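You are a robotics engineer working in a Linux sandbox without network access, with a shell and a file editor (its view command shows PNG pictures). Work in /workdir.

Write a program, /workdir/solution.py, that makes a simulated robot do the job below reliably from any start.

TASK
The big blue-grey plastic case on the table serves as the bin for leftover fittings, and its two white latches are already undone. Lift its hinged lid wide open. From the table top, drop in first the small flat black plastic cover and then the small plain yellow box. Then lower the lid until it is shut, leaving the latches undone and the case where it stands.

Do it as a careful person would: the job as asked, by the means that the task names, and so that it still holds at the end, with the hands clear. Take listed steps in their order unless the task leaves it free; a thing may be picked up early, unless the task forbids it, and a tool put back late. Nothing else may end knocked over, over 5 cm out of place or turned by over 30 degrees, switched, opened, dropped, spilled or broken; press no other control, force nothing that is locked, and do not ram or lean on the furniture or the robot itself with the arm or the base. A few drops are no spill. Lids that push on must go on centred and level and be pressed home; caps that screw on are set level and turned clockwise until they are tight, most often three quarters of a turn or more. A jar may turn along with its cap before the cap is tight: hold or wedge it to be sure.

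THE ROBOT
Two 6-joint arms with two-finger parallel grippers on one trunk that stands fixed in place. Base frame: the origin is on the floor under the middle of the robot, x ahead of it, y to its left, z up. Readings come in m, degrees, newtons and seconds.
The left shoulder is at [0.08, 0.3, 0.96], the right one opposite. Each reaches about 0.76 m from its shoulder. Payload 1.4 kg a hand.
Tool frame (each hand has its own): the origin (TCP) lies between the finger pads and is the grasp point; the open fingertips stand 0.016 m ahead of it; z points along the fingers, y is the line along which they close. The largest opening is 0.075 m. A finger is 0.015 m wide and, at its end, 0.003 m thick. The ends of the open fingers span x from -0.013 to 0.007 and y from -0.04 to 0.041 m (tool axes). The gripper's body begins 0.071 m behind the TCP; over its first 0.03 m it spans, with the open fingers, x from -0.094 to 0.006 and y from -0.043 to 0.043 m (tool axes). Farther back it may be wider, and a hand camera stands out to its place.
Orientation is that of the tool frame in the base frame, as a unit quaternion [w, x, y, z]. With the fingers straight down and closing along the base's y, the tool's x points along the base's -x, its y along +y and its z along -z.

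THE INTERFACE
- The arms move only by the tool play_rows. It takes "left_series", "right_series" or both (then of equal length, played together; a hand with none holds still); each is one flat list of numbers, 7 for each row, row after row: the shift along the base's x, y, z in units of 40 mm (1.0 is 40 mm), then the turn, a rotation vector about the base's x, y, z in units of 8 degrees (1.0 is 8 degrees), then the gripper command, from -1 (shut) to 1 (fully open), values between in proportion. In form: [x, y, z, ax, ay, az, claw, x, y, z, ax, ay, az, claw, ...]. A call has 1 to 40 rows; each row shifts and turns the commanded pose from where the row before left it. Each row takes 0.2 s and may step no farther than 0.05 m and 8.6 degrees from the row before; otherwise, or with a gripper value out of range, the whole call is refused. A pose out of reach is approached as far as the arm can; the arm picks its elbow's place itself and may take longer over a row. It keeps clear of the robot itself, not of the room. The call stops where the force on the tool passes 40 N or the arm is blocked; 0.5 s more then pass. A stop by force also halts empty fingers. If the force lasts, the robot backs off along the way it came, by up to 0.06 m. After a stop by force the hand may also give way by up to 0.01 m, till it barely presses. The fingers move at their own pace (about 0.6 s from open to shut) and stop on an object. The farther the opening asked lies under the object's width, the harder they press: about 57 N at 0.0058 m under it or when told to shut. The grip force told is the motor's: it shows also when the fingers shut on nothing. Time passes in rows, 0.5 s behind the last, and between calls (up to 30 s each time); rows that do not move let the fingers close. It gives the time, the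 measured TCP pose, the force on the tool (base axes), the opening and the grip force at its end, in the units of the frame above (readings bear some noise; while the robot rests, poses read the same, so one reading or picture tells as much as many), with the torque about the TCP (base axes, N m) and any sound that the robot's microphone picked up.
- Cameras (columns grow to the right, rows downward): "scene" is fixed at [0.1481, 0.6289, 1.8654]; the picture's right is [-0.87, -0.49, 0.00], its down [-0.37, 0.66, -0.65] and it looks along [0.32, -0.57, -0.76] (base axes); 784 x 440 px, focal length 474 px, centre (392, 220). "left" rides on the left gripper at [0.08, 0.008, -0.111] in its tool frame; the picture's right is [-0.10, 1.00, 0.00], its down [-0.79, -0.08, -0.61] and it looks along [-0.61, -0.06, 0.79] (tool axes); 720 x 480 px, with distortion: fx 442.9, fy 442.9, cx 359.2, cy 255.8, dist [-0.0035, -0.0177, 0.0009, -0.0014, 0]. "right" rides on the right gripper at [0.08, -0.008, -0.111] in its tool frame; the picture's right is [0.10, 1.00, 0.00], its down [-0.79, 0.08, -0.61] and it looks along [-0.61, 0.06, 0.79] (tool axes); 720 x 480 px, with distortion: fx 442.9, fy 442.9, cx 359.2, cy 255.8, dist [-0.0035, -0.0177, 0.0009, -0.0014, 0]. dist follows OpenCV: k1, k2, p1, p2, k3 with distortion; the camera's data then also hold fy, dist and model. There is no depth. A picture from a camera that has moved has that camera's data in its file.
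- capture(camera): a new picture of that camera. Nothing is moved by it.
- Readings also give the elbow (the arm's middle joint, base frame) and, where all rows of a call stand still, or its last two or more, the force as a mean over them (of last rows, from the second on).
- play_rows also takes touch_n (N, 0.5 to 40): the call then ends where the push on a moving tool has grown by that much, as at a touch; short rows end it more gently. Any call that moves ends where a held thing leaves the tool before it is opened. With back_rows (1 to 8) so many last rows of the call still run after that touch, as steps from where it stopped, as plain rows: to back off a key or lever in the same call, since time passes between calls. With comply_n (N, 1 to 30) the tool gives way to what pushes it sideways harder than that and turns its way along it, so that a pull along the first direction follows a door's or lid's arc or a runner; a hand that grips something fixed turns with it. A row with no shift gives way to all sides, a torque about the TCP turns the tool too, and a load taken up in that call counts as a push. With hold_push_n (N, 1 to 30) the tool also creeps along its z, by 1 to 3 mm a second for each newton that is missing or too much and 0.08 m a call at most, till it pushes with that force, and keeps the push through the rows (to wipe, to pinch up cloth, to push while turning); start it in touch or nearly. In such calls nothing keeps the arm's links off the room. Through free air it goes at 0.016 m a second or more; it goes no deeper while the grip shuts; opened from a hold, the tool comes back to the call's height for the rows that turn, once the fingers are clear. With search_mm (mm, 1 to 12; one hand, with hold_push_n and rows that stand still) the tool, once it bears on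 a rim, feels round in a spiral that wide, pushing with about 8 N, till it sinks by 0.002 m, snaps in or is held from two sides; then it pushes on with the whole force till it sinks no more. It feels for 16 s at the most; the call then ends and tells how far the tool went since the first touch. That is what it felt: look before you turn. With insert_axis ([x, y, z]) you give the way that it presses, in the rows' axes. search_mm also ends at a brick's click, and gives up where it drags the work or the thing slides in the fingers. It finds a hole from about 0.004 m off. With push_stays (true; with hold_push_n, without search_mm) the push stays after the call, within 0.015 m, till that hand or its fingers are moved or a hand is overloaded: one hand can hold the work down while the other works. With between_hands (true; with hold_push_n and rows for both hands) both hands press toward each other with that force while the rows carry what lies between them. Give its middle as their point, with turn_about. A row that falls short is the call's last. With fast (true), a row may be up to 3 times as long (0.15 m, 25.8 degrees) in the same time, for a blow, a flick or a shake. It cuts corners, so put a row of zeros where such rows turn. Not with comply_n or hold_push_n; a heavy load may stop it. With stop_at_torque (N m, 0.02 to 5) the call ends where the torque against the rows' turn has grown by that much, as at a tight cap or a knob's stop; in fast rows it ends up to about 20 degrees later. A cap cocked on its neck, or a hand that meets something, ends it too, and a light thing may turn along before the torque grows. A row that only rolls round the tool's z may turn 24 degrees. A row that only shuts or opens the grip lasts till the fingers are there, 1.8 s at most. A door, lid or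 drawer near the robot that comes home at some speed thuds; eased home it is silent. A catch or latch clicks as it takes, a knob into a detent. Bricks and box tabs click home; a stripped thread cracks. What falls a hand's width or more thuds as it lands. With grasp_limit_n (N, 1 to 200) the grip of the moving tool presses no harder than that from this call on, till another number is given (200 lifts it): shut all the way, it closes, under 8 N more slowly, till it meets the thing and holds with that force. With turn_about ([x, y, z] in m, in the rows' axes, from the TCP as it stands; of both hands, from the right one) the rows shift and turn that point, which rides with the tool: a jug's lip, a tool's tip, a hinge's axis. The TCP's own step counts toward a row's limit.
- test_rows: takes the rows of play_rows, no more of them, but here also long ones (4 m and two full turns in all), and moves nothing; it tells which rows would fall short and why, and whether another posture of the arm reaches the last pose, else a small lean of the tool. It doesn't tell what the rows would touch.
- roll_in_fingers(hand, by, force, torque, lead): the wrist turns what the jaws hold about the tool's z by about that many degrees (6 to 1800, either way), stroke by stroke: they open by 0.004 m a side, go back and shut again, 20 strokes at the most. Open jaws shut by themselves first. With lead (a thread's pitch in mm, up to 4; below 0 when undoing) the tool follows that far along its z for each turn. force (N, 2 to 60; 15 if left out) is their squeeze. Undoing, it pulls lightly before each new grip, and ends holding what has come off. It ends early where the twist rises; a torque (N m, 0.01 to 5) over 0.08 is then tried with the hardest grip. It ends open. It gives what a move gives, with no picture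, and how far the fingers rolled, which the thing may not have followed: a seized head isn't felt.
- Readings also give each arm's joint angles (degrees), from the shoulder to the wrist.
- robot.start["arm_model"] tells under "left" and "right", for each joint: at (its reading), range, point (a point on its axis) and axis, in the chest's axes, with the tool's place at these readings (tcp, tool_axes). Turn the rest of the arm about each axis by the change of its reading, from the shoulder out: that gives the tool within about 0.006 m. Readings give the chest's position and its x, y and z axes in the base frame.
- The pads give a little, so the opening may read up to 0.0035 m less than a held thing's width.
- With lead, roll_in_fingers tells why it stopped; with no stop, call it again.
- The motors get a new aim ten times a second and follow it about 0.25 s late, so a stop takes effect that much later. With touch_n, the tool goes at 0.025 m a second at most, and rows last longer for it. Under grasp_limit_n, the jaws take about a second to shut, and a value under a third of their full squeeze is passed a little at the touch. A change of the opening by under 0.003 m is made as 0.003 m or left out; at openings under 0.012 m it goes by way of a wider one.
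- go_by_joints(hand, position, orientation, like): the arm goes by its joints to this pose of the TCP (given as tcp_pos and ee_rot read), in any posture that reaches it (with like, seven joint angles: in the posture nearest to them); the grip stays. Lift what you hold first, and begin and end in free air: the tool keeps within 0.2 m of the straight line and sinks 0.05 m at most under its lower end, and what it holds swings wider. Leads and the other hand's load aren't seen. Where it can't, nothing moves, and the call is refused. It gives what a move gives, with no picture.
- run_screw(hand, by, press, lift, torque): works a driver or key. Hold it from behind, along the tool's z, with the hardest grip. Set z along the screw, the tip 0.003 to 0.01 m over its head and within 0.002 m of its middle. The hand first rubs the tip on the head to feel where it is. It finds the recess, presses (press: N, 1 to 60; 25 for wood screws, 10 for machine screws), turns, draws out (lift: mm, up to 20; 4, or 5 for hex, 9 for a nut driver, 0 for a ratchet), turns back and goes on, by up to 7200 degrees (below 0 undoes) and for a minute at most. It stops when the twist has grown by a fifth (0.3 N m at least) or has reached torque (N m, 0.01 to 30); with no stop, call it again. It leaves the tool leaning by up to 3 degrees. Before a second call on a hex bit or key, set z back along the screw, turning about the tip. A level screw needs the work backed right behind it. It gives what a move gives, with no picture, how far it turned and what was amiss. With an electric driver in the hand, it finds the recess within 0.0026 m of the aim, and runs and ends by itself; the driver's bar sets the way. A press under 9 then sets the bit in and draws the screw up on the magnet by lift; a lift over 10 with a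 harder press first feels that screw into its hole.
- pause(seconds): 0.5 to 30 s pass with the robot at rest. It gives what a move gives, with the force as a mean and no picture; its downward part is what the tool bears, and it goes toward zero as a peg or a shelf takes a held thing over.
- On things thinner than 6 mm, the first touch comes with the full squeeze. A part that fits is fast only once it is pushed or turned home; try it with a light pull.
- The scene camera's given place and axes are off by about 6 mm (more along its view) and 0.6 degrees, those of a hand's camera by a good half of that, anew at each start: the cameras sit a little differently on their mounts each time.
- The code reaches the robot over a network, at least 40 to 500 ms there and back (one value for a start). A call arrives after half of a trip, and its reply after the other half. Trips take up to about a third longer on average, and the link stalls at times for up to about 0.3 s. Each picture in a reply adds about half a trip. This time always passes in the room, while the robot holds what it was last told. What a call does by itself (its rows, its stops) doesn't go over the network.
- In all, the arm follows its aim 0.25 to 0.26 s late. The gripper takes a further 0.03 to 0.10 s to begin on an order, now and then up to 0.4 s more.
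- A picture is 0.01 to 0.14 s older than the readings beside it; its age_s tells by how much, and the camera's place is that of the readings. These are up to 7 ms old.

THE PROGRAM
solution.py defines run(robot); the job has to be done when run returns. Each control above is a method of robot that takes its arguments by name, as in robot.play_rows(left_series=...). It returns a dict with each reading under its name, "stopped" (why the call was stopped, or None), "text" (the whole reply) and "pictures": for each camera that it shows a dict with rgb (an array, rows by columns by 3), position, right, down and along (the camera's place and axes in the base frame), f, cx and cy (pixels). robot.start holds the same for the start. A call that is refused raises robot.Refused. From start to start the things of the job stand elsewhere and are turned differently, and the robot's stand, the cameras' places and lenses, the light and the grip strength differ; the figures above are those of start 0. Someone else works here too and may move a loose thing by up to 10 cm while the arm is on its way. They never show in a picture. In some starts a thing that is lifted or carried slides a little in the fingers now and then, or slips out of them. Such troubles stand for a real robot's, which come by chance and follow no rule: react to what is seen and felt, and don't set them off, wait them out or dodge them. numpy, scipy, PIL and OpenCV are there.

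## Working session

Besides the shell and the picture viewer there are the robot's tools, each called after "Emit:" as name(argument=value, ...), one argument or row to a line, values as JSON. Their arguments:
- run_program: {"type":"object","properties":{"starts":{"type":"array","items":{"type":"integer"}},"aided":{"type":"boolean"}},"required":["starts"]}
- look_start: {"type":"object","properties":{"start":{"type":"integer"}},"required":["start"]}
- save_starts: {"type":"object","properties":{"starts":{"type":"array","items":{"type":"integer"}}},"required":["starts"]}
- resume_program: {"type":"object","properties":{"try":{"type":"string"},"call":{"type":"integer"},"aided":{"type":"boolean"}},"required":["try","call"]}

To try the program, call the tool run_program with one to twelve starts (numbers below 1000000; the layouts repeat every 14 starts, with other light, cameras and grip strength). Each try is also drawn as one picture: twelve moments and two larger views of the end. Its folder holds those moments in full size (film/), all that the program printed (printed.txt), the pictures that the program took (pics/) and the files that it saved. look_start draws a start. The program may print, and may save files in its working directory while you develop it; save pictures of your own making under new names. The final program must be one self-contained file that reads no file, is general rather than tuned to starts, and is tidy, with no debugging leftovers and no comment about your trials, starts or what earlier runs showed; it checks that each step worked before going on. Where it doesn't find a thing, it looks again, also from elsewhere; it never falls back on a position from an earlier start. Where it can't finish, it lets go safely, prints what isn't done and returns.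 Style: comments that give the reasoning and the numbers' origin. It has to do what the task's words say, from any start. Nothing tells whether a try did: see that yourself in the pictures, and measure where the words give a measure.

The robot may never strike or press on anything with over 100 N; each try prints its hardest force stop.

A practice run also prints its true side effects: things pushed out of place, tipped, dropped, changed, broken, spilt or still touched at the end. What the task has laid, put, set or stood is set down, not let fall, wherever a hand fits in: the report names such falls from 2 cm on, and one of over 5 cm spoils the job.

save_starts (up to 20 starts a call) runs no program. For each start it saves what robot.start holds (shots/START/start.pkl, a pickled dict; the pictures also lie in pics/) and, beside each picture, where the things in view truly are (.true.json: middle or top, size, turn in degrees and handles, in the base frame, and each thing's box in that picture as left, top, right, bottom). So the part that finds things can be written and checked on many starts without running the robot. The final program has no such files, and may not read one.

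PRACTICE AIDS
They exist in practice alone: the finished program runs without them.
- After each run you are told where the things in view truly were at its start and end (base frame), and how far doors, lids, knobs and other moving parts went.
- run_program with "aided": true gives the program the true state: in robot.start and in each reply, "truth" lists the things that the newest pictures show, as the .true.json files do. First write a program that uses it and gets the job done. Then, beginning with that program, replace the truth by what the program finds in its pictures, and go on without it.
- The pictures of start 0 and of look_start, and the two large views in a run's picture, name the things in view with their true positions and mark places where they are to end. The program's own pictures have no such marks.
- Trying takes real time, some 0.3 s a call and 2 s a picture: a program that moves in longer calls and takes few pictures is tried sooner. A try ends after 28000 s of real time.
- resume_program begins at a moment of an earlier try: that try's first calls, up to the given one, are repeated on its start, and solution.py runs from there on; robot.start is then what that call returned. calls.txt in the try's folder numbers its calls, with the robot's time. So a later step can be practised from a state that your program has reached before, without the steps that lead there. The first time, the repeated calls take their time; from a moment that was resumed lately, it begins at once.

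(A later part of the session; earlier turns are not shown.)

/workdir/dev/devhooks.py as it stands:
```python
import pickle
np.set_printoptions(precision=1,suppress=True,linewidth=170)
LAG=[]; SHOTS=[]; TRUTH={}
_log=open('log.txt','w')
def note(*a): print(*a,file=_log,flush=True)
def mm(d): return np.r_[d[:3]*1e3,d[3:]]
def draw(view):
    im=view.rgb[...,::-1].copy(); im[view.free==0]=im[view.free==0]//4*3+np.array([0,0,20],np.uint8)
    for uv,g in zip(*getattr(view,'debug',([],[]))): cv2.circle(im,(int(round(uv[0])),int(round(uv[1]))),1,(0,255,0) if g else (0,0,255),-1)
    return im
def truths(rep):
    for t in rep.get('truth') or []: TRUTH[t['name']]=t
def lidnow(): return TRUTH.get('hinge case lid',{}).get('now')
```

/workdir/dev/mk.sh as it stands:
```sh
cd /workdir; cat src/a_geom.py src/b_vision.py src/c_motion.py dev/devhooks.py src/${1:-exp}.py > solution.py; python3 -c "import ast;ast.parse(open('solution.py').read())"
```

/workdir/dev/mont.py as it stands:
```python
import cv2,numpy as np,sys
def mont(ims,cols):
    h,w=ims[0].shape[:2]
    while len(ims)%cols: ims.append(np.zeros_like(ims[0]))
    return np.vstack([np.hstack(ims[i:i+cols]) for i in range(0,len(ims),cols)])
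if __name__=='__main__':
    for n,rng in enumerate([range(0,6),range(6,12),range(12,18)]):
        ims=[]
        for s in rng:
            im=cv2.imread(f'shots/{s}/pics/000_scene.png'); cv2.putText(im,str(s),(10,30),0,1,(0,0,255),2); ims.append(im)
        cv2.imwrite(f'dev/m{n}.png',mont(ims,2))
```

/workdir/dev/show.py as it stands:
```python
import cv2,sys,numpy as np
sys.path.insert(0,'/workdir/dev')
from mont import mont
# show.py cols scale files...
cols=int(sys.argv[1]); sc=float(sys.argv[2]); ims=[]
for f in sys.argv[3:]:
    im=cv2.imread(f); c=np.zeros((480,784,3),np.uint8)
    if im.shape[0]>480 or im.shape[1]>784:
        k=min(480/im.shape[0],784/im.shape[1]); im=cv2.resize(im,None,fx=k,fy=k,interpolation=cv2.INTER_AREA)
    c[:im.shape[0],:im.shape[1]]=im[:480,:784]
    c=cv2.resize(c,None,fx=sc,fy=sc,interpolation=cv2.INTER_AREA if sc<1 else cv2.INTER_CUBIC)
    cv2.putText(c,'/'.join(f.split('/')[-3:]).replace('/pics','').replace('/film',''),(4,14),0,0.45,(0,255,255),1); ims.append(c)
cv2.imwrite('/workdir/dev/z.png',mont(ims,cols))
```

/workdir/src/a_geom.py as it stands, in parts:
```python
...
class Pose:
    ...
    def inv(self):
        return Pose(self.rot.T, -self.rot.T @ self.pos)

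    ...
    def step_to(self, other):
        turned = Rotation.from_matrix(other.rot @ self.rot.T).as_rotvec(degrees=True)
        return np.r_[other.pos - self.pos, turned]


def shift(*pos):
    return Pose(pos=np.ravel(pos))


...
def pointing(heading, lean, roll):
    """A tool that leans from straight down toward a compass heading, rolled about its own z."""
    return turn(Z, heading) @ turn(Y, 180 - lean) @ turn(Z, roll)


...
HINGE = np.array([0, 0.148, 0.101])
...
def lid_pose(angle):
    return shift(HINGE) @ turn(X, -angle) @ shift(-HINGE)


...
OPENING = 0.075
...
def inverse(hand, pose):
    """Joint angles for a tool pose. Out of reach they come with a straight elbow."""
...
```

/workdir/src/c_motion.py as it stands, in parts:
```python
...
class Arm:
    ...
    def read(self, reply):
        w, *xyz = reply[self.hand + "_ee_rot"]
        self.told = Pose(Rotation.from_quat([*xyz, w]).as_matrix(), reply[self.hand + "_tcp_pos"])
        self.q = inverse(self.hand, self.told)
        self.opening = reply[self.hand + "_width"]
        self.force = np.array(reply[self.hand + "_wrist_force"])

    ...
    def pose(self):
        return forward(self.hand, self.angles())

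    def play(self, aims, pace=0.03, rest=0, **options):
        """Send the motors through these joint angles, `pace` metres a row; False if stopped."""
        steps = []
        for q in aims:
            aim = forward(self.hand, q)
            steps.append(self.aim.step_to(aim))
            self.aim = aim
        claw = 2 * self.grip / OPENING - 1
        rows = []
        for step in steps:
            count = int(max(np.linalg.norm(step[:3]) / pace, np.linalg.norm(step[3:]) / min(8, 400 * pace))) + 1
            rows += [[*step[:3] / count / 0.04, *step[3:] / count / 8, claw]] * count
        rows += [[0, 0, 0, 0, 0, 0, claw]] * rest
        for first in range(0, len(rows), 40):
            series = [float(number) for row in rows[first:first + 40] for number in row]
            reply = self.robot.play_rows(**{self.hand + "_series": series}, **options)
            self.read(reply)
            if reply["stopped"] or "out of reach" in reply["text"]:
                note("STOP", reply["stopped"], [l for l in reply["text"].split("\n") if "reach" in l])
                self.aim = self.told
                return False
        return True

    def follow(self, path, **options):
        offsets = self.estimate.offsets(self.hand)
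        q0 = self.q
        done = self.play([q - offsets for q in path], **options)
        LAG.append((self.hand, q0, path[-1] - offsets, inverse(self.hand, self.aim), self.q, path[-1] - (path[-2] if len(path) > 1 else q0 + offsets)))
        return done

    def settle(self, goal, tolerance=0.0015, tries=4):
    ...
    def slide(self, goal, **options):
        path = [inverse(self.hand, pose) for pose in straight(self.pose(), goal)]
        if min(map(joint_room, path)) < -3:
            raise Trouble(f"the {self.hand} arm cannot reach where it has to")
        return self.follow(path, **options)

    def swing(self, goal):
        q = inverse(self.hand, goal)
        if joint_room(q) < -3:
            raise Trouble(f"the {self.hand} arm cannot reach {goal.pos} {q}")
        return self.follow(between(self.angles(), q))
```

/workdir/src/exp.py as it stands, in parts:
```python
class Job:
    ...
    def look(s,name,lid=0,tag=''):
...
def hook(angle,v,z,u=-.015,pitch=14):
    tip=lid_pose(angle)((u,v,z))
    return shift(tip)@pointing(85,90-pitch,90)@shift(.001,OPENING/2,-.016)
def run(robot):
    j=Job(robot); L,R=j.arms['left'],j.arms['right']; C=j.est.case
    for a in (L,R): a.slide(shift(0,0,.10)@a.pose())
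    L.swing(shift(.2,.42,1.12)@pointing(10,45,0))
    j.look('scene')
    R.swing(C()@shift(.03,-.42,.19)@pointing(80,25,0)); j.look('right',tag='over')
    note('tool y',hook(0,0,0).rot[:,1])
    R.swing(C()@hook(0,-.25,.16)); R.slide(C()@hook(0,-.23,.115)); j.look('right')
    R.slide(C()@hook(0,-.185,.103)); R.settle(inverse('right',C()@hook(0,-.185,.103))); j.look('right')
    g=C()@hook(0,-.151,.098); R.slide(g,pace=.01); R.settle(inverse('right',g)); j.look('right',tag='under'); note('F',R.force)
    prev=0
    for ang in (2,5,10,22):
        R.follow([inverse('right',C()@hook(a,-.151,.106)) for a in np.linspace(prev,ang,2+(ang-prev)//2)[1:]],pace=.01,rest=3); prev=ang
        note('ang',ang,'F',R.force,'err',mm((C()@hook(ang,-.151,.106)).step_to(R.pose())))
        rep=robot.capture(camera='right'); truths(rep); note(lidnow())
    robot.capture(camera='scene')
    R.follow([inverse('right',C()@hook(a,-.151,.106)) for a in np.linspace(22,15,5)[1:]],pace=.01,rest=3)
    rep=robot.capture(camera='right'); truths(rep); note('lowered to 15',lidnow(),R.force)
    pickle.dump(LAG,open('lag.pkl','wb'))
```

View /workdir/dev/z.png

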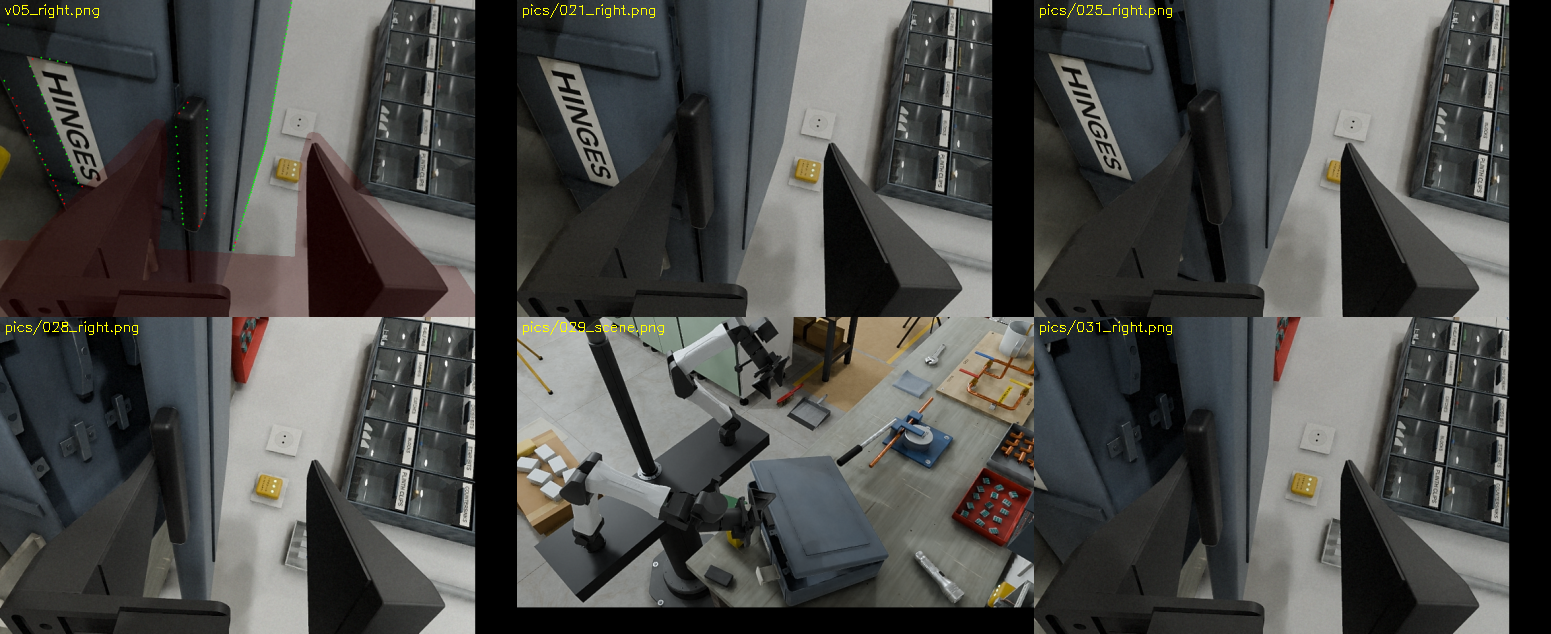

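```bash
cd /workdir; python3 - <<'E'
s=open('src/c_motion.py').read()
s=s.replace("""            self.read(reply)
            if reply""","""            q0 = self.q
            self.read(reply)
            if first + 40 >= len(rows): LAG.append((self.hand, q0, inverse(self.hand, self.aim), self.q, self.force, np.array(reply[self.hand + "_torque"])))
            if reply""")
import re
s=re.sub(r"        q0 = self.q\n        done = self.play\(\[q - offsets for q in path\], \*\*options\)\n.*\n        return done","        return self.play([q - offsets for q in path], **options)",s)
open('src/c_motion.py','w').write(s)
s=open('src/exp.py').read()
s=s[:s.index('def run(robot)')]+'''
def cage(angle,depth=.03,r=.22,z=.114):
    return lid_pose(angle)@shift(-.1965+depth,.148-r,z)@pointing(5,90,90)
def ang_of(p):
    d=p-HINGE; return np.degrees(np.arctan2(d[2],-d[1]))
def run(robot):
    j=Job(robot); L,R=j.arms['left'],j.arms['right']; C=j.est.case
    def peek(cam='scene'):
        rep=robot.capture(camera=cam); truths(rep); return lidnow()
    for a in (L,R): a.slide(shift(0,0,.10)@a.pose())
    L.swing(shift(.2,.42,1.12)@pointing(10,45,0))
    j.look('scene')
    R.swing(C()@shift(.03,-.42,.19)@pointing(80,25,0)); j.look('right',tag='over')
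    L.swing(C()@shift(-.26,-.05,.22)@pointing(0,40,0)); j.look('left')
    L.swing(C()@cage(24,-.05)); j.look('left')
    R.swing(C()@hook(0,-.25,.16)); R.slide(C()@hook(0,-.23,.115)); j.look('right')
    R.slide(C()@hook(0,-.185,.103)); j.look('right')
    g=C()@hook(0,-.151,.098); R.slide(g,pace=.01); R.settle(inverse('right',g))
    prev=0
    for ang in (3,6,9,12,20,29):
        R.follow([inverse('right',C()@hook(a,-.153,.106)) for a in np.linspace(prev,ang,2+(ang-prev)//2)[1:]],pace=.01); prev=ang
        note('ang',ang,'F',R.force,'tip ang',ang_of((C().inv()@R.pose())((0,-.0375,.016)))-1.5,peek() if ang>8 else '')
    peek('left')
    L.slide(C()@cage(24),pace=.015); peek('left')
    L.grip=.045; L.play([],rest=3)
    prev=24
    for ang in (30,38):
        L.follow([inverse('left',C()@cage(a)) for a in np.linspace(prev,ang,2+(ang-prev)//2)[1:]],pace=.01); prev=ang
        note('L ang',ang,'F',L.force,'hand ang',ang_of((C().inv()@L.pose()).pos)-3.4,peek())
    R.slide(C()@hook(24,-.16,.095)); R.slide(C()@hook(24,-.23,.095)); note('R out',peek(),L.force,ang_of((C().inv()@L.pose()).pos)-3.4)
    for ang in (50,65,80,95,104,110):
        L.follow([inverse('left',C()@cage(a)) for a in np.linspace(prev,ang,2+(ang-prev)//2)[1:]],pace=.015); prev=ang
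        note('L ang',ang,'F',L.force,'hand ang',ang_of((C().inv()@L.pose()).pos)-3.4,peek(),mm((C()@cage(ang)).step_to(L.pose())))
    L.follow([inverse('left',C()@cage(a)) for a in (106,103,100)]); L.grip=OPENING; L.play([],rest=2)
    L.slide(C()@cage(100,-.06)); note(peek('left'))
    R.swing(C()@shift(0,-.22,.24)@pointing(85,40,0)); peek('right'); peek()
    R.swing(C()@shift(.03,-.42,.19)@pointing(80,25,0)); peek('right')
    pickle.dump(LAG,open('lag.pkl','wb'))
'''
open('src/exp.py','w').write(s)
E
bash dev/mk.sh
```

```text
(no output)
```

Emit:
run_program(
  starts=[10],
  aided=true,
)

```text
start 10: the program crashed; ended at 79 s after 55 calls; force stops 0; side effects: none; picture: runs/005_start10/film.png
truly, at the start (base frame, m): hinge case lid middle [0.57, 0.209, 0.994], turned to -0.0 degrees (shut 0.0, open 100.0); stay cover middle [0.481, -0.072, 0.888], turned 144.0 degrees; hinge case middle [0.57, 0.21, 0.93], turned -30.0 degrees; bit box middle [0.41, 0.04, 0.919], turned -180.0 degrees; hinge case left latch middle [0.384, 0.107, 0.952], turned to 80.0 degrees (shut 0.0, open 80.0); socket parts drawer middle [0.524, 0.207, 0.749], slid to 0.0 (shut 0.0, open 0.372); hinge case right latch middle [0.574, -0.003, 0.952], turned to 80.0 degrees (shut 0.0, open 80.0); pipe bender lever middle [0.532, 0.642, 0.945], turned to 0.0 degrees (shut 0.0, open 100.0); small wall unit middle [0.41, -0.63, 0.725], turned -90.0 degrees; last length of the pipe in the bender middle [0.58, 0.624, 0.92], turned to 0.0 degrees (shut 0.0, open 30.0); breakers drawer middle [0.524, 0.662, 0.749], slid to 0.0 (shut 0.0, open 0.372)
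truly, at the end (base frame, m): hinge case lid middle [0.672, 0.381, 1.125], turned to 100.0 degrees (shut 0.0, open 100.0); stay cover middle [0.481, -0.072, 0.888], turned 144.0 degrees; hinge case middle [0.569, 0.225, 0.93], turned -34.0 degrees; bit box middle [0.41, 0.04, 0.919], turned -180.0 degrees; hinge case right latch middle [0.56, 0.013, 0.952], turned to 80.0 degrees (shut 0.0, open 80.0); hinge case left latch middle [0.377, 0.134, 0.952], turned to 80.0 degrees (shut 0.0, open 80.0); pipe bender lever middle [0.532, 0.642, 0.945], turned to 0.0 degrees (shut 0.0, open 100.0); cup hinge middle [0.418, 0.22, 0.895], turned -33.0 degrees; cup hinge middle [0.517, 0.371, 0.895], turned -40.0 degrees; hinge plate middle [0.631, 0.156, 0.889], turned -40.0 degrees; cup hinge middle [0.567, 0.23, 0.895], turned -39.0 degrees; cup hinge middle [0.467, 0.295, 0.895], turned -32.0 degrees; hinge plate middle [0.672, 0.217, 0.889], turned -33.0 degrees; cup hinge middle [0.616, 0.304, 0.895], turned -28.0 degrees; insulating tape middle [0.79, -0.01, 0.889], turned -90.0 degrees
truly, parts that move: hinge case lid turns from 0 (shut) to 100 (open) degrees: -0 at the start, -0 to 100 on the way, 100 at the end; hinge case left latch turns from 0 (shut) to 80 (open) degrees: 80 at the start, 80 to 80 on the way, 80 at the end; socket parts drawer slides from 0 (shut) to 372 (open) mm: 0 at the start, 0 to 0 on the way, 0 at the end; hinge case right latch turns from 0 (shut) to 80 (open) degrees: 80 at the start, 80 to 80 on the way, 80 at the end; pipe bender lever turns from 0 (shut) to 100 (open) degrees: 0 at the start, 0 to 0 on the way, 0 at the end; last length of the pipe in the bender turns from 0 (shut) to 30 (open) degrees: 0 at the start, 0 to 0 on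 the way, 0 at the end; breakers drawer slides from 0 (shut) to 372 (open) mm: 0 at the start, 0 to 0 on the way, 0 at the end
Traceback (most recent call last):
  File "solution.py", line 570, in run
    R.swing(C()@shift(0,-.22,.24)@pointing(85,40,0)); peek('right'); peek()
    ~~~~~~~^^^^^^^^^^^^^^^^^^^^^^^^^^^^^^^^^^^^^^^^^
  File "solution.py", line 502, in swing
    raise Trouble(f"the {self.hand} arm cannot reach {goal.pos} {q}")
<run_path>.Trouble: the right arm cannot reach [0.5 0.  1.1] [ 35.9  46.    0.   95.6  12.1 -14.9]
```

```bash
cd /workdir/runs/005_start10; cat log.txt; f=($(ls pics/*.png)); n=${#f[@]}; ls pics | grep png | tr '\n' ' '; l=($(ls pics/*left.png)); sc=($(ls pics/*scene.png)); python3 ../../dev/show.py 3 0.66 ${l[3]} ${l[4]} ${sc[7]} ${sc[9]} ${sc[-1]} ${l[-1]}
```

```text
LOOK 1 scene  97 1.0  lid -0.0
LOOK 2 right over 130 0.93 [-7.7 18.1 -3.2 -0.1  3.  -3.9] lid -0.0
LOOK 3 left  109 0.86 [-10.    5.8   7.2   1.9  -1.1   1.4] lid -0.0
LOOK 4 left  69 0.88 [-3.2 -0.6 -4.6 -0.8  0.2 -0.5] lid -0.0
LOOK 5 right  147 0.89 [ 1.5  5.7  1.4 -0.5  0.  -0. ] lid -0.0
LOOK 6 right  139 0.79 [-0.2  0.9 -0.2 -0.1 -0.1  0.1] lid -0.0
   settle [ 0.4  0.7 -0.4  0.1 -0.7  0.6] [ 0.6  0.8 -0.3  0.1 -1.2  1. ] [ 0.1  0.5 -2.7]
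   settle [-0.2 -0.2 -0.1 -0.1  0.5 -0.4] [-0.1 -0.1 -0.1 -0.1  0.3 -0.3] [ 0.1  0.3 -1.3]
ang 3 F [ 0.6 -0.5 -2.6] tip ang -0.1677522533958451 
ang 6 F [ 0.1  0.1 -4.8] tip ang 0.09333160418194808 
ang 9 F [-1.2 -1.4 -4.9] tip ang 0.8355819037427503 0.8
ang 12 F [ 2.6  0.1 -4.9] tip ang 3.080313740538399 2.9
ang 20 F [-6.7 -6.6 -5.4] tip ang 14.577642017597984 14.4
ang 29 F [-7.8 -7.3 -4.6] tip ang 24.436839194029773 24.4
L ang 30 F [-3.1 -1.6 -3.8] hand ang 26.77915450495406 24.7
L ang 38 F [-2.1  0.3 -0.8] hand ang 33.35446143457783 32.1
R out 32.2 [-2.1  0.3 -0.8] 33.35446143457783
L ang 50 F [-3.7 -2.6 -4.4] hand ang 46.515671240780684 45.4 [ -3.9  -6.4 -11.8  -0.2   1.5  -1.6]
L ang 65 F [-4.2 -4.6 -3.8] hand ang 63.19605372935168 62.2 [-1.1 -4.9 -6.2 -0.   0.8 -1.3]
L ang 80 F [-4.7 -4.2 -4.5] hand ang 78.62112817877635 78.1 [-1.  -5.1 -2.7 -0.1  0.3 -0.7]
L ang 95 F [-5.4 -5.6 -4.9] hand ang 94.18657126899022 93.9 [-0.4 -3.3  0.6  0.1 -0.4 -0.3]
L ang 104 F [-10.3  -9.9  -6.2] hand ang 100.1513453728728 100.0 [ -4.1 -13.4   6.1   0.2  -0.5  -2.5]
L ang 110 F [ -9.8 -10.9  -5.4] hand ang 104.321563563298 100.0 [ -3.3 -18.9  14.9   1.3  -2.1  -3.4]
100.0
000_left.png 000_right.png 000_scene.png 005_scene.png 007_right.png 010_left.png 013_left.png 017_right.png 019_right.png 028_scene.png 030_scene.png 032_scene.png 034_scene.png 035_left.png 037_left.png 041_scene.png 043_scene.png 046_scene.png 048_scene.png 050_scene.png 052_scene.png 054_scene.png 056_scene.png 058_scene.png 063_left.png 
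```

View /workdir/dev/z.png

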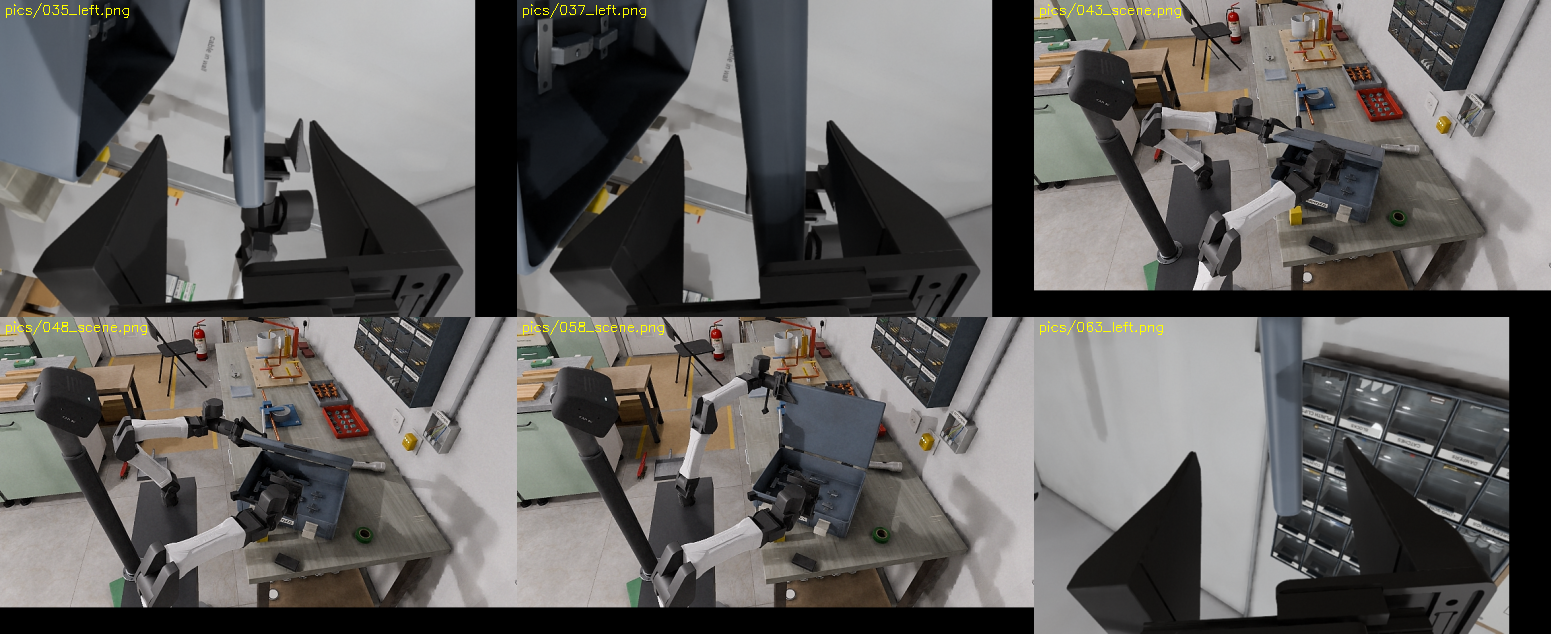

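```bash
cd /workdir && ls -la . src dev runs && cat src/a_geom.py
```

```text
.:
total 60
drwxr-xr-x  8 agent agent  4096 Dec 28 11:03 .
drwxr-xr-x 22 root  root   4096 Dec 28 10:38 ..
drwxr-xr-x  2 agent agent  4096 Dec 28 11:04 dev
drwxr-xr-x  2 agent agent  4096 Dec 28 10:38 pics
drwxr-xr-x 10 agent agent  4096 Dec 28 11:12 runs
drwxr-xr-x 22 agent agent  4096 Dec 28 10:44 shots
-rw-r--r--  1 agent agent 26828 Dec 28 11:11 solution.py
drwxr-xr-x  2 agent agent  4096 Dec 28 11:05 src
drwxr-xr-x  3 agent agent  4096 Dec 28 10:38 start0

dev:
total 41832
drwxr-xr-x 2 agent agent    4096 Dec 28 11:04 .
drwxr-xr-x 8 agent agent    4096 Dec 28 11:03 ..
-rw-r--r-- 1 agent agent    2046 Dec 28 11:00 ba.py
-rw-r--r-- 1 agent agent     620 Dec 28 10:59 cmap.py
-rw-r--r-- 1 agent agent     621 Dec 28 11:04 devhooks.py
-rw-r--r-- 1 agent agent     628 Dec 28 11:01 dim.pkl
-rw-r--r-- 1 agent agent    1684 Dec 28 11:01 err.py
-rw-r--r-- 1 agent agent    1250 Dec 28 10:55 feas.py
-rw-r--r-- 1 agent agent   14154 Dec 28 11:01 fit1.pkl
-rw-r--r-- 1 agent agent    1233 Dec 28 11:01 fit1.py
-rw-r--r-- 1 agent agent    1083 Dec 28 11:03 fit2.py
-rw-r--r-- 1 agent agent  622872 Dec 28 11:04 fit_10_0.png
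-rw-r--r-- 1 agent agent  401363 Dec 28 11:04 fit_10_1.png
-rw-r--r-- 1 agent agent  341643 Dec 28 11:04 fit_10_10.png
-rw-r--r-- 1 agent agent  373276 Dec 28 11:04 fit_10_11.png
-rw-r--r-- 1 agent agent  335546 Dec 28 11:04 fit_10_12.png
-rw-r--r-- 1 agent agent  625204 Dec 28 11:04 fit_10_13.png
-rw-r--r-- 1 agent agent  398159 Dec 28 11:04 fit_10_2.png
-rw-r--r-- 1 agent agent  440367 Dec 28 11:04 fit_10_3.png
-rw-r--r-- 1 agent agent  440579 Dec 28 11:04 fit_10_4.png
-rw-r--r-- 1 agent agent  628099 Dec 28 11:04 fit_10_5.png
-rw-r--r-- 1 agent agent  429108 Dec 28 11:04 fit_10_6.png
-rw-r--r-- 1 agent agent  432140 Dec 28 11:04 fit_10_7.png
-rw-r--r-- 1 agent agent  405580 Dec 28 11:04 fit_10_8.png
-rw-r--r-- 1 agent agent  346083 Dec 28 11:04 fit_10_9.png
-rw-r--r-- 1 agent agent  591888 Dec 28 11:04 fit_15_0.png
-rw-r--r-- 1 agent agent  378764 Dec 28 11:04 fit_15_1.png
-rw-r--r-- 1 agent agent  414813 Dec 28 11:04 fit_15_10.png
-rw-r--r-- 1 agent agent  422328 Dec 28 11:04 fit_15_11.png
-rw-r--r-- 1 agent agent  426436 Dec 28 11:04 fit_15_12.png
-rw-r--r-- 1 agent agent  584528 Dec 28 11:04 fit_15_13.png
-rw-r--r-- 1 agent agent  376710 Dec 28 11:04 fit_15_2.png
-rw-r--r-- 1 agent agent  427618 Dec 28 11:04 fit_15_3.png
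-rw-r--r-- 1 agent agent  439311 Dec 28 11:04 fit_15_4.png
-rw-r--r-- 1 agent agent  591000 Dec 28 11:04 fit_15_5.png
-rw-r--r-- 1 agent agent  402210 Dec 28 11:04 fit_15_6.png
-rw-r--r-- 1 agent agent  399071 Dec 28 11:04 fit_15_7.png
-rw-r--r-- 1 agent agent  379587 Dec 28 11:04 fit_15_8.png
-rw-r--r-- 1 agent agent  422101 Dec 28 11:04 fit_15_9.png
-rw-r--r-- 1 agent agent  610730 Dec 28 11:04 fit_3_0.png
-rw-r--r-- 1 agent agent  379215 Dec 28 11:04 fit_3_1.png
-rw-r--r-- 1 agent agent  409757 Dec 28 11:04 fit_3_10.png
-rw-r--r-- 1 agent agent  405882 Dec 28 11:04 fit_3_11.png
-rw-r--r-- 1 agent agent  395580 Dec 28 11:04 fit_3_12.png
-rw-r--r-- 1 agent agent  610111 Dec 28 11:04 fit_3_13.png
-rw-r--r-- 1 agent agent  375173 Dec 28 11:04 fit_3_2.png
-rw-r--r-- 1 agent agent  418834 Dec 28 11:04 fit_3_3.png
-rw-r--r-- 1 agent agent  430048 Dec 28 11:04 fit_3_4.png
-rw-r--r-- 1 agent agent  608732 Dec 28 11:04 fit_3_5.png
-rw-r--r-- 1 agent agent  414369 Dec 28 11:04 fit_3_6.png
-rw-r--r-- 1 agent agent  400456 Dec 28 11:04 fit_3_7.png
-rw-r--r-- 1 agent agent  366343 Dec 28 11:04 fit_3_8.png
-rw-r--r-- 1 agent agent  410626 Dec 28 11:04 fit_3_9.png
-rw-r--r-- 1 agent agent  505645 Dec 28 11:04 fit_5_0.png
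-rw-r--r-- 1 agent agent  429561 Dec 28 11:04 fit_5_1.png
-rw-r--r-- 1 agent agent  391222 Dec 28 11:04 fit_5_10.png
-rw-r--r-- 1 agent agent  401087 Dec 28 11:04 fit_5_11.png
-rw-r--r-- 1 agent agent  395379 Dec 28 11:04 fit_5_12.png
-rw-r--r-- 1 agent agent  506160 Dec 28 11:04 fit_5_13.png
-rw-r--r-- 1 agent agent  431045 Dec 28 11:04 fit_5_2.png
-rw-r--r-- 1 agent agent  467525 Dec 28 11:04 fit_5_3.png
-rw-r--r-- 1 agent agent  474424 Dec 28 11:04 fit_5_4.png
-rw-r--r-- 1 agent agent  504960 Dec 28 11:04 fit_5_5.png
-rw-r--r-- 1 agent agent  460753 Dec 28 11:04 fit_5_6.png
-rw-r--r-- 1 agent agent  456013 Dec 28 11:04 fit_5_7.png
-rw-r--r-- 1 agent agent  418918 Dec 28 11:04 fit_5_8.png
-rw-r--r-- 1 agent agent  390056 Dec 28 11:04 fit_5_9.png
-rw-r--r-- 1 agent agent  559319 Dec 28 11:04 fit_7_0.png
-rw-r--r-- 1 agent agent  371452 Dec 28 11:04 fit_7_1.png
-rw-r--r-- 1 agent agent  337708 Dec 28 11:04 fit_7_10.png
-rw-r--r-- 1 agent agent  354861 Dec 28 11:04 fit_7_11.png
-rw-r--r-- 1 agent agent  338131 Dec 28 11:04 fit_7_12.png
-rw-r--r-- 1 agent agent  555476 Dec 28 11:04 fit_7_13.png
-rw-r--r-- 1 agent agent  366981 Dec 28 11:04 fit_7_2.png
-rw-r--r-- 1 agent agent  428864 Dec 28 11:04 fit_7_3.png
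-rw-r--r-- 1 agent agent  433701 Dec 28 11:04 fit_7_4.png
-rw-r--r-- 1 agent agent  558715 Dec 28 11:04 fit_7_5.png
-rw-r--r-- 1 agent agent  397106 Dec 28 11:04 fit_7_6.png
-rw-r--r-- 1 agent agent  384197 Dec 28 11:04 fit_7_7.png
-rw-r--r-- 1 agent agent  378463 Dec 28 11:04 fit_7_8.png
-rw-r--r-- 1 agent agent  339645 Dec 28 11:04 fit_7_9.png
-rw-r--r-- 1 agent agent   49343 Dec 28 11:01 infos.pkl
-rw-r--r-- 1 agent agent    1787 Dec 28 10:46 kin.py
-rw-r--r-- 1 agent agent    4053 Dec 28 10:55 lib.py
-rw-r--r-- 1 agent agent 3454517 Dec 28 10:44 m0.png
-rw-r--r-- 1 agent agent 3431412 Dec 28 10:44 m1.png
-rw-r--r-- 1 agent agent 3481921 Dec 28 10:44 m2.png
-rw-r--r-- 1 agent agent     173 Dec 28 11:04 mk.sh
-rw-r--r-- 1 agent agent     513 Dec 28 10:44 mont.py
-rw-r--r-- 1 agent agent    2116 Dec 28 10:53 pnp1.py
-rw-r--r-- 1 agent agent     718 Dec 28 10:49 show.py
-rw-r--r-- 1 agent agent     875 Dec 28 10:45 tab.py
-rw-r--r-- 1 agent agent    1021 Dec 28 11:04 util.py
-rw-r--r-- 1 agent agent    7940 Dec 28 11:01 vis.py
-rw-r--r-- 1 agent agent 1406101 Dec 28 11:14 z.png
-rw-r--r-- 1 agent agent     684 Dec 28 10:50 zoom.py

runs:
total 40
drwxr-xr-x 10 agent agent 4096 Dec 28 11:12 .
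drwxr-xr-x  8 agent agent 4096 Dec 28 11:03 ..
drwxr-xr-x  4 agent agent 4096 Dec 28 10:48 002_start8
drwxr-xr-x  4 agent agent 4096 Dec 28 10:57 003_start10
drwxr-xr-x  4 agent agent 4096 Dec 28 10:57 003_start15
drwxr-xr-x  4 agent agent 4096 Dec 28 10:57 003_start3
drwxr-xr-x  4 agent agent 4096 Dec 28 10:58 003_start5
drwxr-xr-x  4 agent agent 4096 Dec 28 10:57 003_start7
drwxr-xr-x  4 agent agent 4096 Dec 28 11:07 004_start8
drwxr-xr-x  4 agent agent 4096 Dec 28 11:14 005_start10

src:
total 44
drwxr-xr-x 2 agent agent  4096 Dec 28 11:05 .
drwxr-xr-x 8 agent agent  4096 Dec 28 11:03 ..
-rw-r--r-- 1 agent agent  5856 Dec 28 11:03 a_geom.py
-rw-r--r-- 1 agent agent 12316 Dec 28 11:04 b_vision.py
-rw-r--r-- 1 agent agent  4704 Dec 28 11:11 c_motion.py
-rw-r--r-- 1 agent agent  3331 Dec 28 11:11 exp.py
import itertools
from collections import namedtuple

import cv2
import numpy as np
from scipy.spatial.transform import Rotation

# Lengths are in metres and angles in degrees, unless a comment says otherwise.
X, Y, Z = np.eye(3)


class Trouble(Exception):
    """A step failed in a way that the program cannot mend."""


# ---------------------------------------------------------------- geometry

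class Pose:
    """A rigid motion: a @ b chains two of them, and a(points) applies one."""

    def __init__(self, rot=np.eye(3), pos=(0, 0, 0)):
        self.rot, self.pos = np.array(rot, float), np.array(pos, float)

    def __matmul__(self, other):
        return Pose(self.rot @ other.rot, self.rot @ other.pos + self.pos)

    def __call__(self, points):
        return np.asarray(points, float) @ self.rot.T + self.pos

    def inv(self):
        return Pose(self.rot.T, -self.rot.T @ self.pos)

    def moved(self, step):
        """Shifted by step[:3] and turned by step[3:] about its own origin, in the outer axes."""
        turned = Rotation.from_rotvec(step[3:], degrees=True).as_matrix() @ self.rot
        return Pose(turned, self.pos + step[:3])

    def step_to(self, other):
        turned = Rotation.from_matrix(other.rot @ self.rot.T).as_rotvec(degrees=True)
        return np.r_[other.pos - self.pos, turned]


def shift(*pos):
    return Pose(pos=np.ravel(pos))


def turn(axis, angle):
    cross = np.array([[0, -axis[2], axis[1]], [axis[2], 0, -axis[0]], [-axis[1], axis[0], 0]])
    angle = np.radians(angle)
    return Pose(np.eye(3) + np.sin(angle) * cross + (1 - np.cos(angle)) * cross @ cross)


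def pointing(heading, lean, roll):
    """A tool that leans from straight down toward a compass heading, rolled about its own z."""
    return turn(Z, heading) @ turn(Y, 180 - lean) @ turn(Z, roll)


# Everything is modelled as boxes with rounded edges. A box is `marked` if it has the colour
# by which the thing is told from its surroundings.
Box = namedtuple("Box", "pose half radius marked")


def box(xs, ys, zs, radius=0.0, marked=False):
    spans = np.sort([xs, ys, zs])
    return Box(shift(spans.mean(1)), (spans[:, 1] - spans[:, 0]) / 2, radius, marked)


def placed(pose, boxes):
    return [b._replace(pose=pose @ b.pose) for b in boxes]


def distances(boxes, points):
    """Each point's distance from the nearest box; below zero inside one."""
    nearest = np.full(points.shape[:-1], np.inf)
    for b in boxes:
        out = abs(b.pose.inv()(points)) - b.half
        distance = np.linalg.norm(np.maximum(out, 0), axis=-1) + np.minimum(out.max(-1), 0)
        nearest = np.minimum(nearest, distance)
    return nearest


# ---------------------------------------------------------------- the things

TABLE = 0.88

HINGE = np.array([0, 0.148, 0.101])
WIDE_OPEN = 100


def lid_pose(angle):
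    return shift(HINGE) @ turn(X, -angle) @ shift(-HINGE)


def case_body():
    boxes = [box((-0.195, 0.195), (-0.1455, 0.1455), (0, 0.1), 0.006, True),
             box((-0.044, 0.044), (-0.146, -0.14), (0.026, 0.05))]
    undone = shift(0, -0.146, 0.074) @ turn(X, 80)
    for xs in ((-0.1325, -0.0865), (0.0865, 0.1325)):
        boxes += placed(undone, [box(xs, (-0.002, 0.002), (0, 0.063)),
                                 box(xs, (-0.022, 0.013), (0.059, 0.063), 0.001)])
    return boxes


def case_lid(angle):
    return placed(lid_pose(angle), [
        box((-0.1965, 0.1965), (-0.1465, 0.1455), (0.101, 0.1275), 0.0065, True),
        box((-0.0415, 0.0415), (-0.163, -0.14), (0.109, 0.118), 0.004)])


# ---------------------------------------------------------------- the arms' build

BASES = {"left": np.array([0.06, 0.3, 0.96]), "right": np.array([0.06, -0.3, 0.96])}
SHOULDER_OUT = 0.02
LINKS = np.array([0.264, 0.2522, 0.074])
WRIST_TO_TCP = np.array([0.0442, 0, 0.1663])
JOINT_LOW = np.array([-140, -85, 22, -71, -84, -114])
JOINT_HIGH = np.array([140, 115, 157, 99, 84, 114])
OPENING = 0.075


def arm_points(hand, q):
    """Shoulder, elbow, end of the forearm and wrist."""
    pitch = np.radians(np.cumsum(q[1:4]))
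    out = SHOULDER_OUT + np.r_[0, np.cumsum(LINKS * np.sin(pitch))]
    up = np.r_[0, np.cumsum(LINKS * np.cos(pitch))]
    return BASES[hand] + np.outer(out, turn(Z, q[0])(X)) + np.outer(up, Z)


def forward(hand, q):
    wrist = turn(Z, q[0]) @ turn(Y, sum(q[1:4])) @ turn(X, -q[4]) @ turn(Z, q[5])
    return shift(arm_points(hand, q)[-1]) @ wrist @ shift(WRIST_TO_TCP)


def inverse(hand, pose):
    """Joint angles for a tool pose. Out of reach they come with a straight elbow."""
    wrist = pose(-WRIST_TO_TCP) - BASES[hand]
    heading = np.degrees(np.arctan2(wrist[1], wrist[0]))
    tool = turn(Z, -heading) @ pose
    along = tool.rot[:, 2]
    pitch = (np.arctan2(along[0], along[2]) + 0.6) % (2 * np.pi) - 0.6
    side = np.arcsin(np.clip(along[1], -1, 1))
    upper, fore, last = LINKS
    out = np.hypot(*wrist[:2]) - SHOULDER_OUT - last * np.sin(pitch)
    up = wrist[2] - last * np.cos(pitch)
    elbow = np.arccos(np.clip((out**2 + up**2 - upper**2 - fore**2) / (2 * upper * fore), -1, 1))
    shoulder = np.arctan2(out, up) - np.arctan2(fore * np.sin(elbow), upper + fore * np.cos(elbow))
    rest = (turn(X, np.degrees(side)) @ turn(Y, -np.degrees(pitch)) @ tool).rot
    roll = np.arctan2(rest[1, 0], rest[0, 0])
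    return np.r_[heading, np.degrees([shoulder, elbow, pitch - shoulder - elbow, side, roll])]


def joint_room(q):
    return min((q - JOINT_LOW).min(), (JOINT_HIGH - q).min())


FINGER = np.array([(0.016, -0.009, 0.003), (0, -0.014, 0.007), (-0.02, -0.028, 0.012),
                   (-0.04, -0.055, 0.017), (-0.062, -0.094, 0.023)])


def finger_points(opening, side):
    return np.array([(x, side * (opening / 2 + y), z) for z, back, thick in FINGER
                     for x in np.linspace(back, 0.007, 2 + int(-back / 0.02)) for y in (0, thick)])
```

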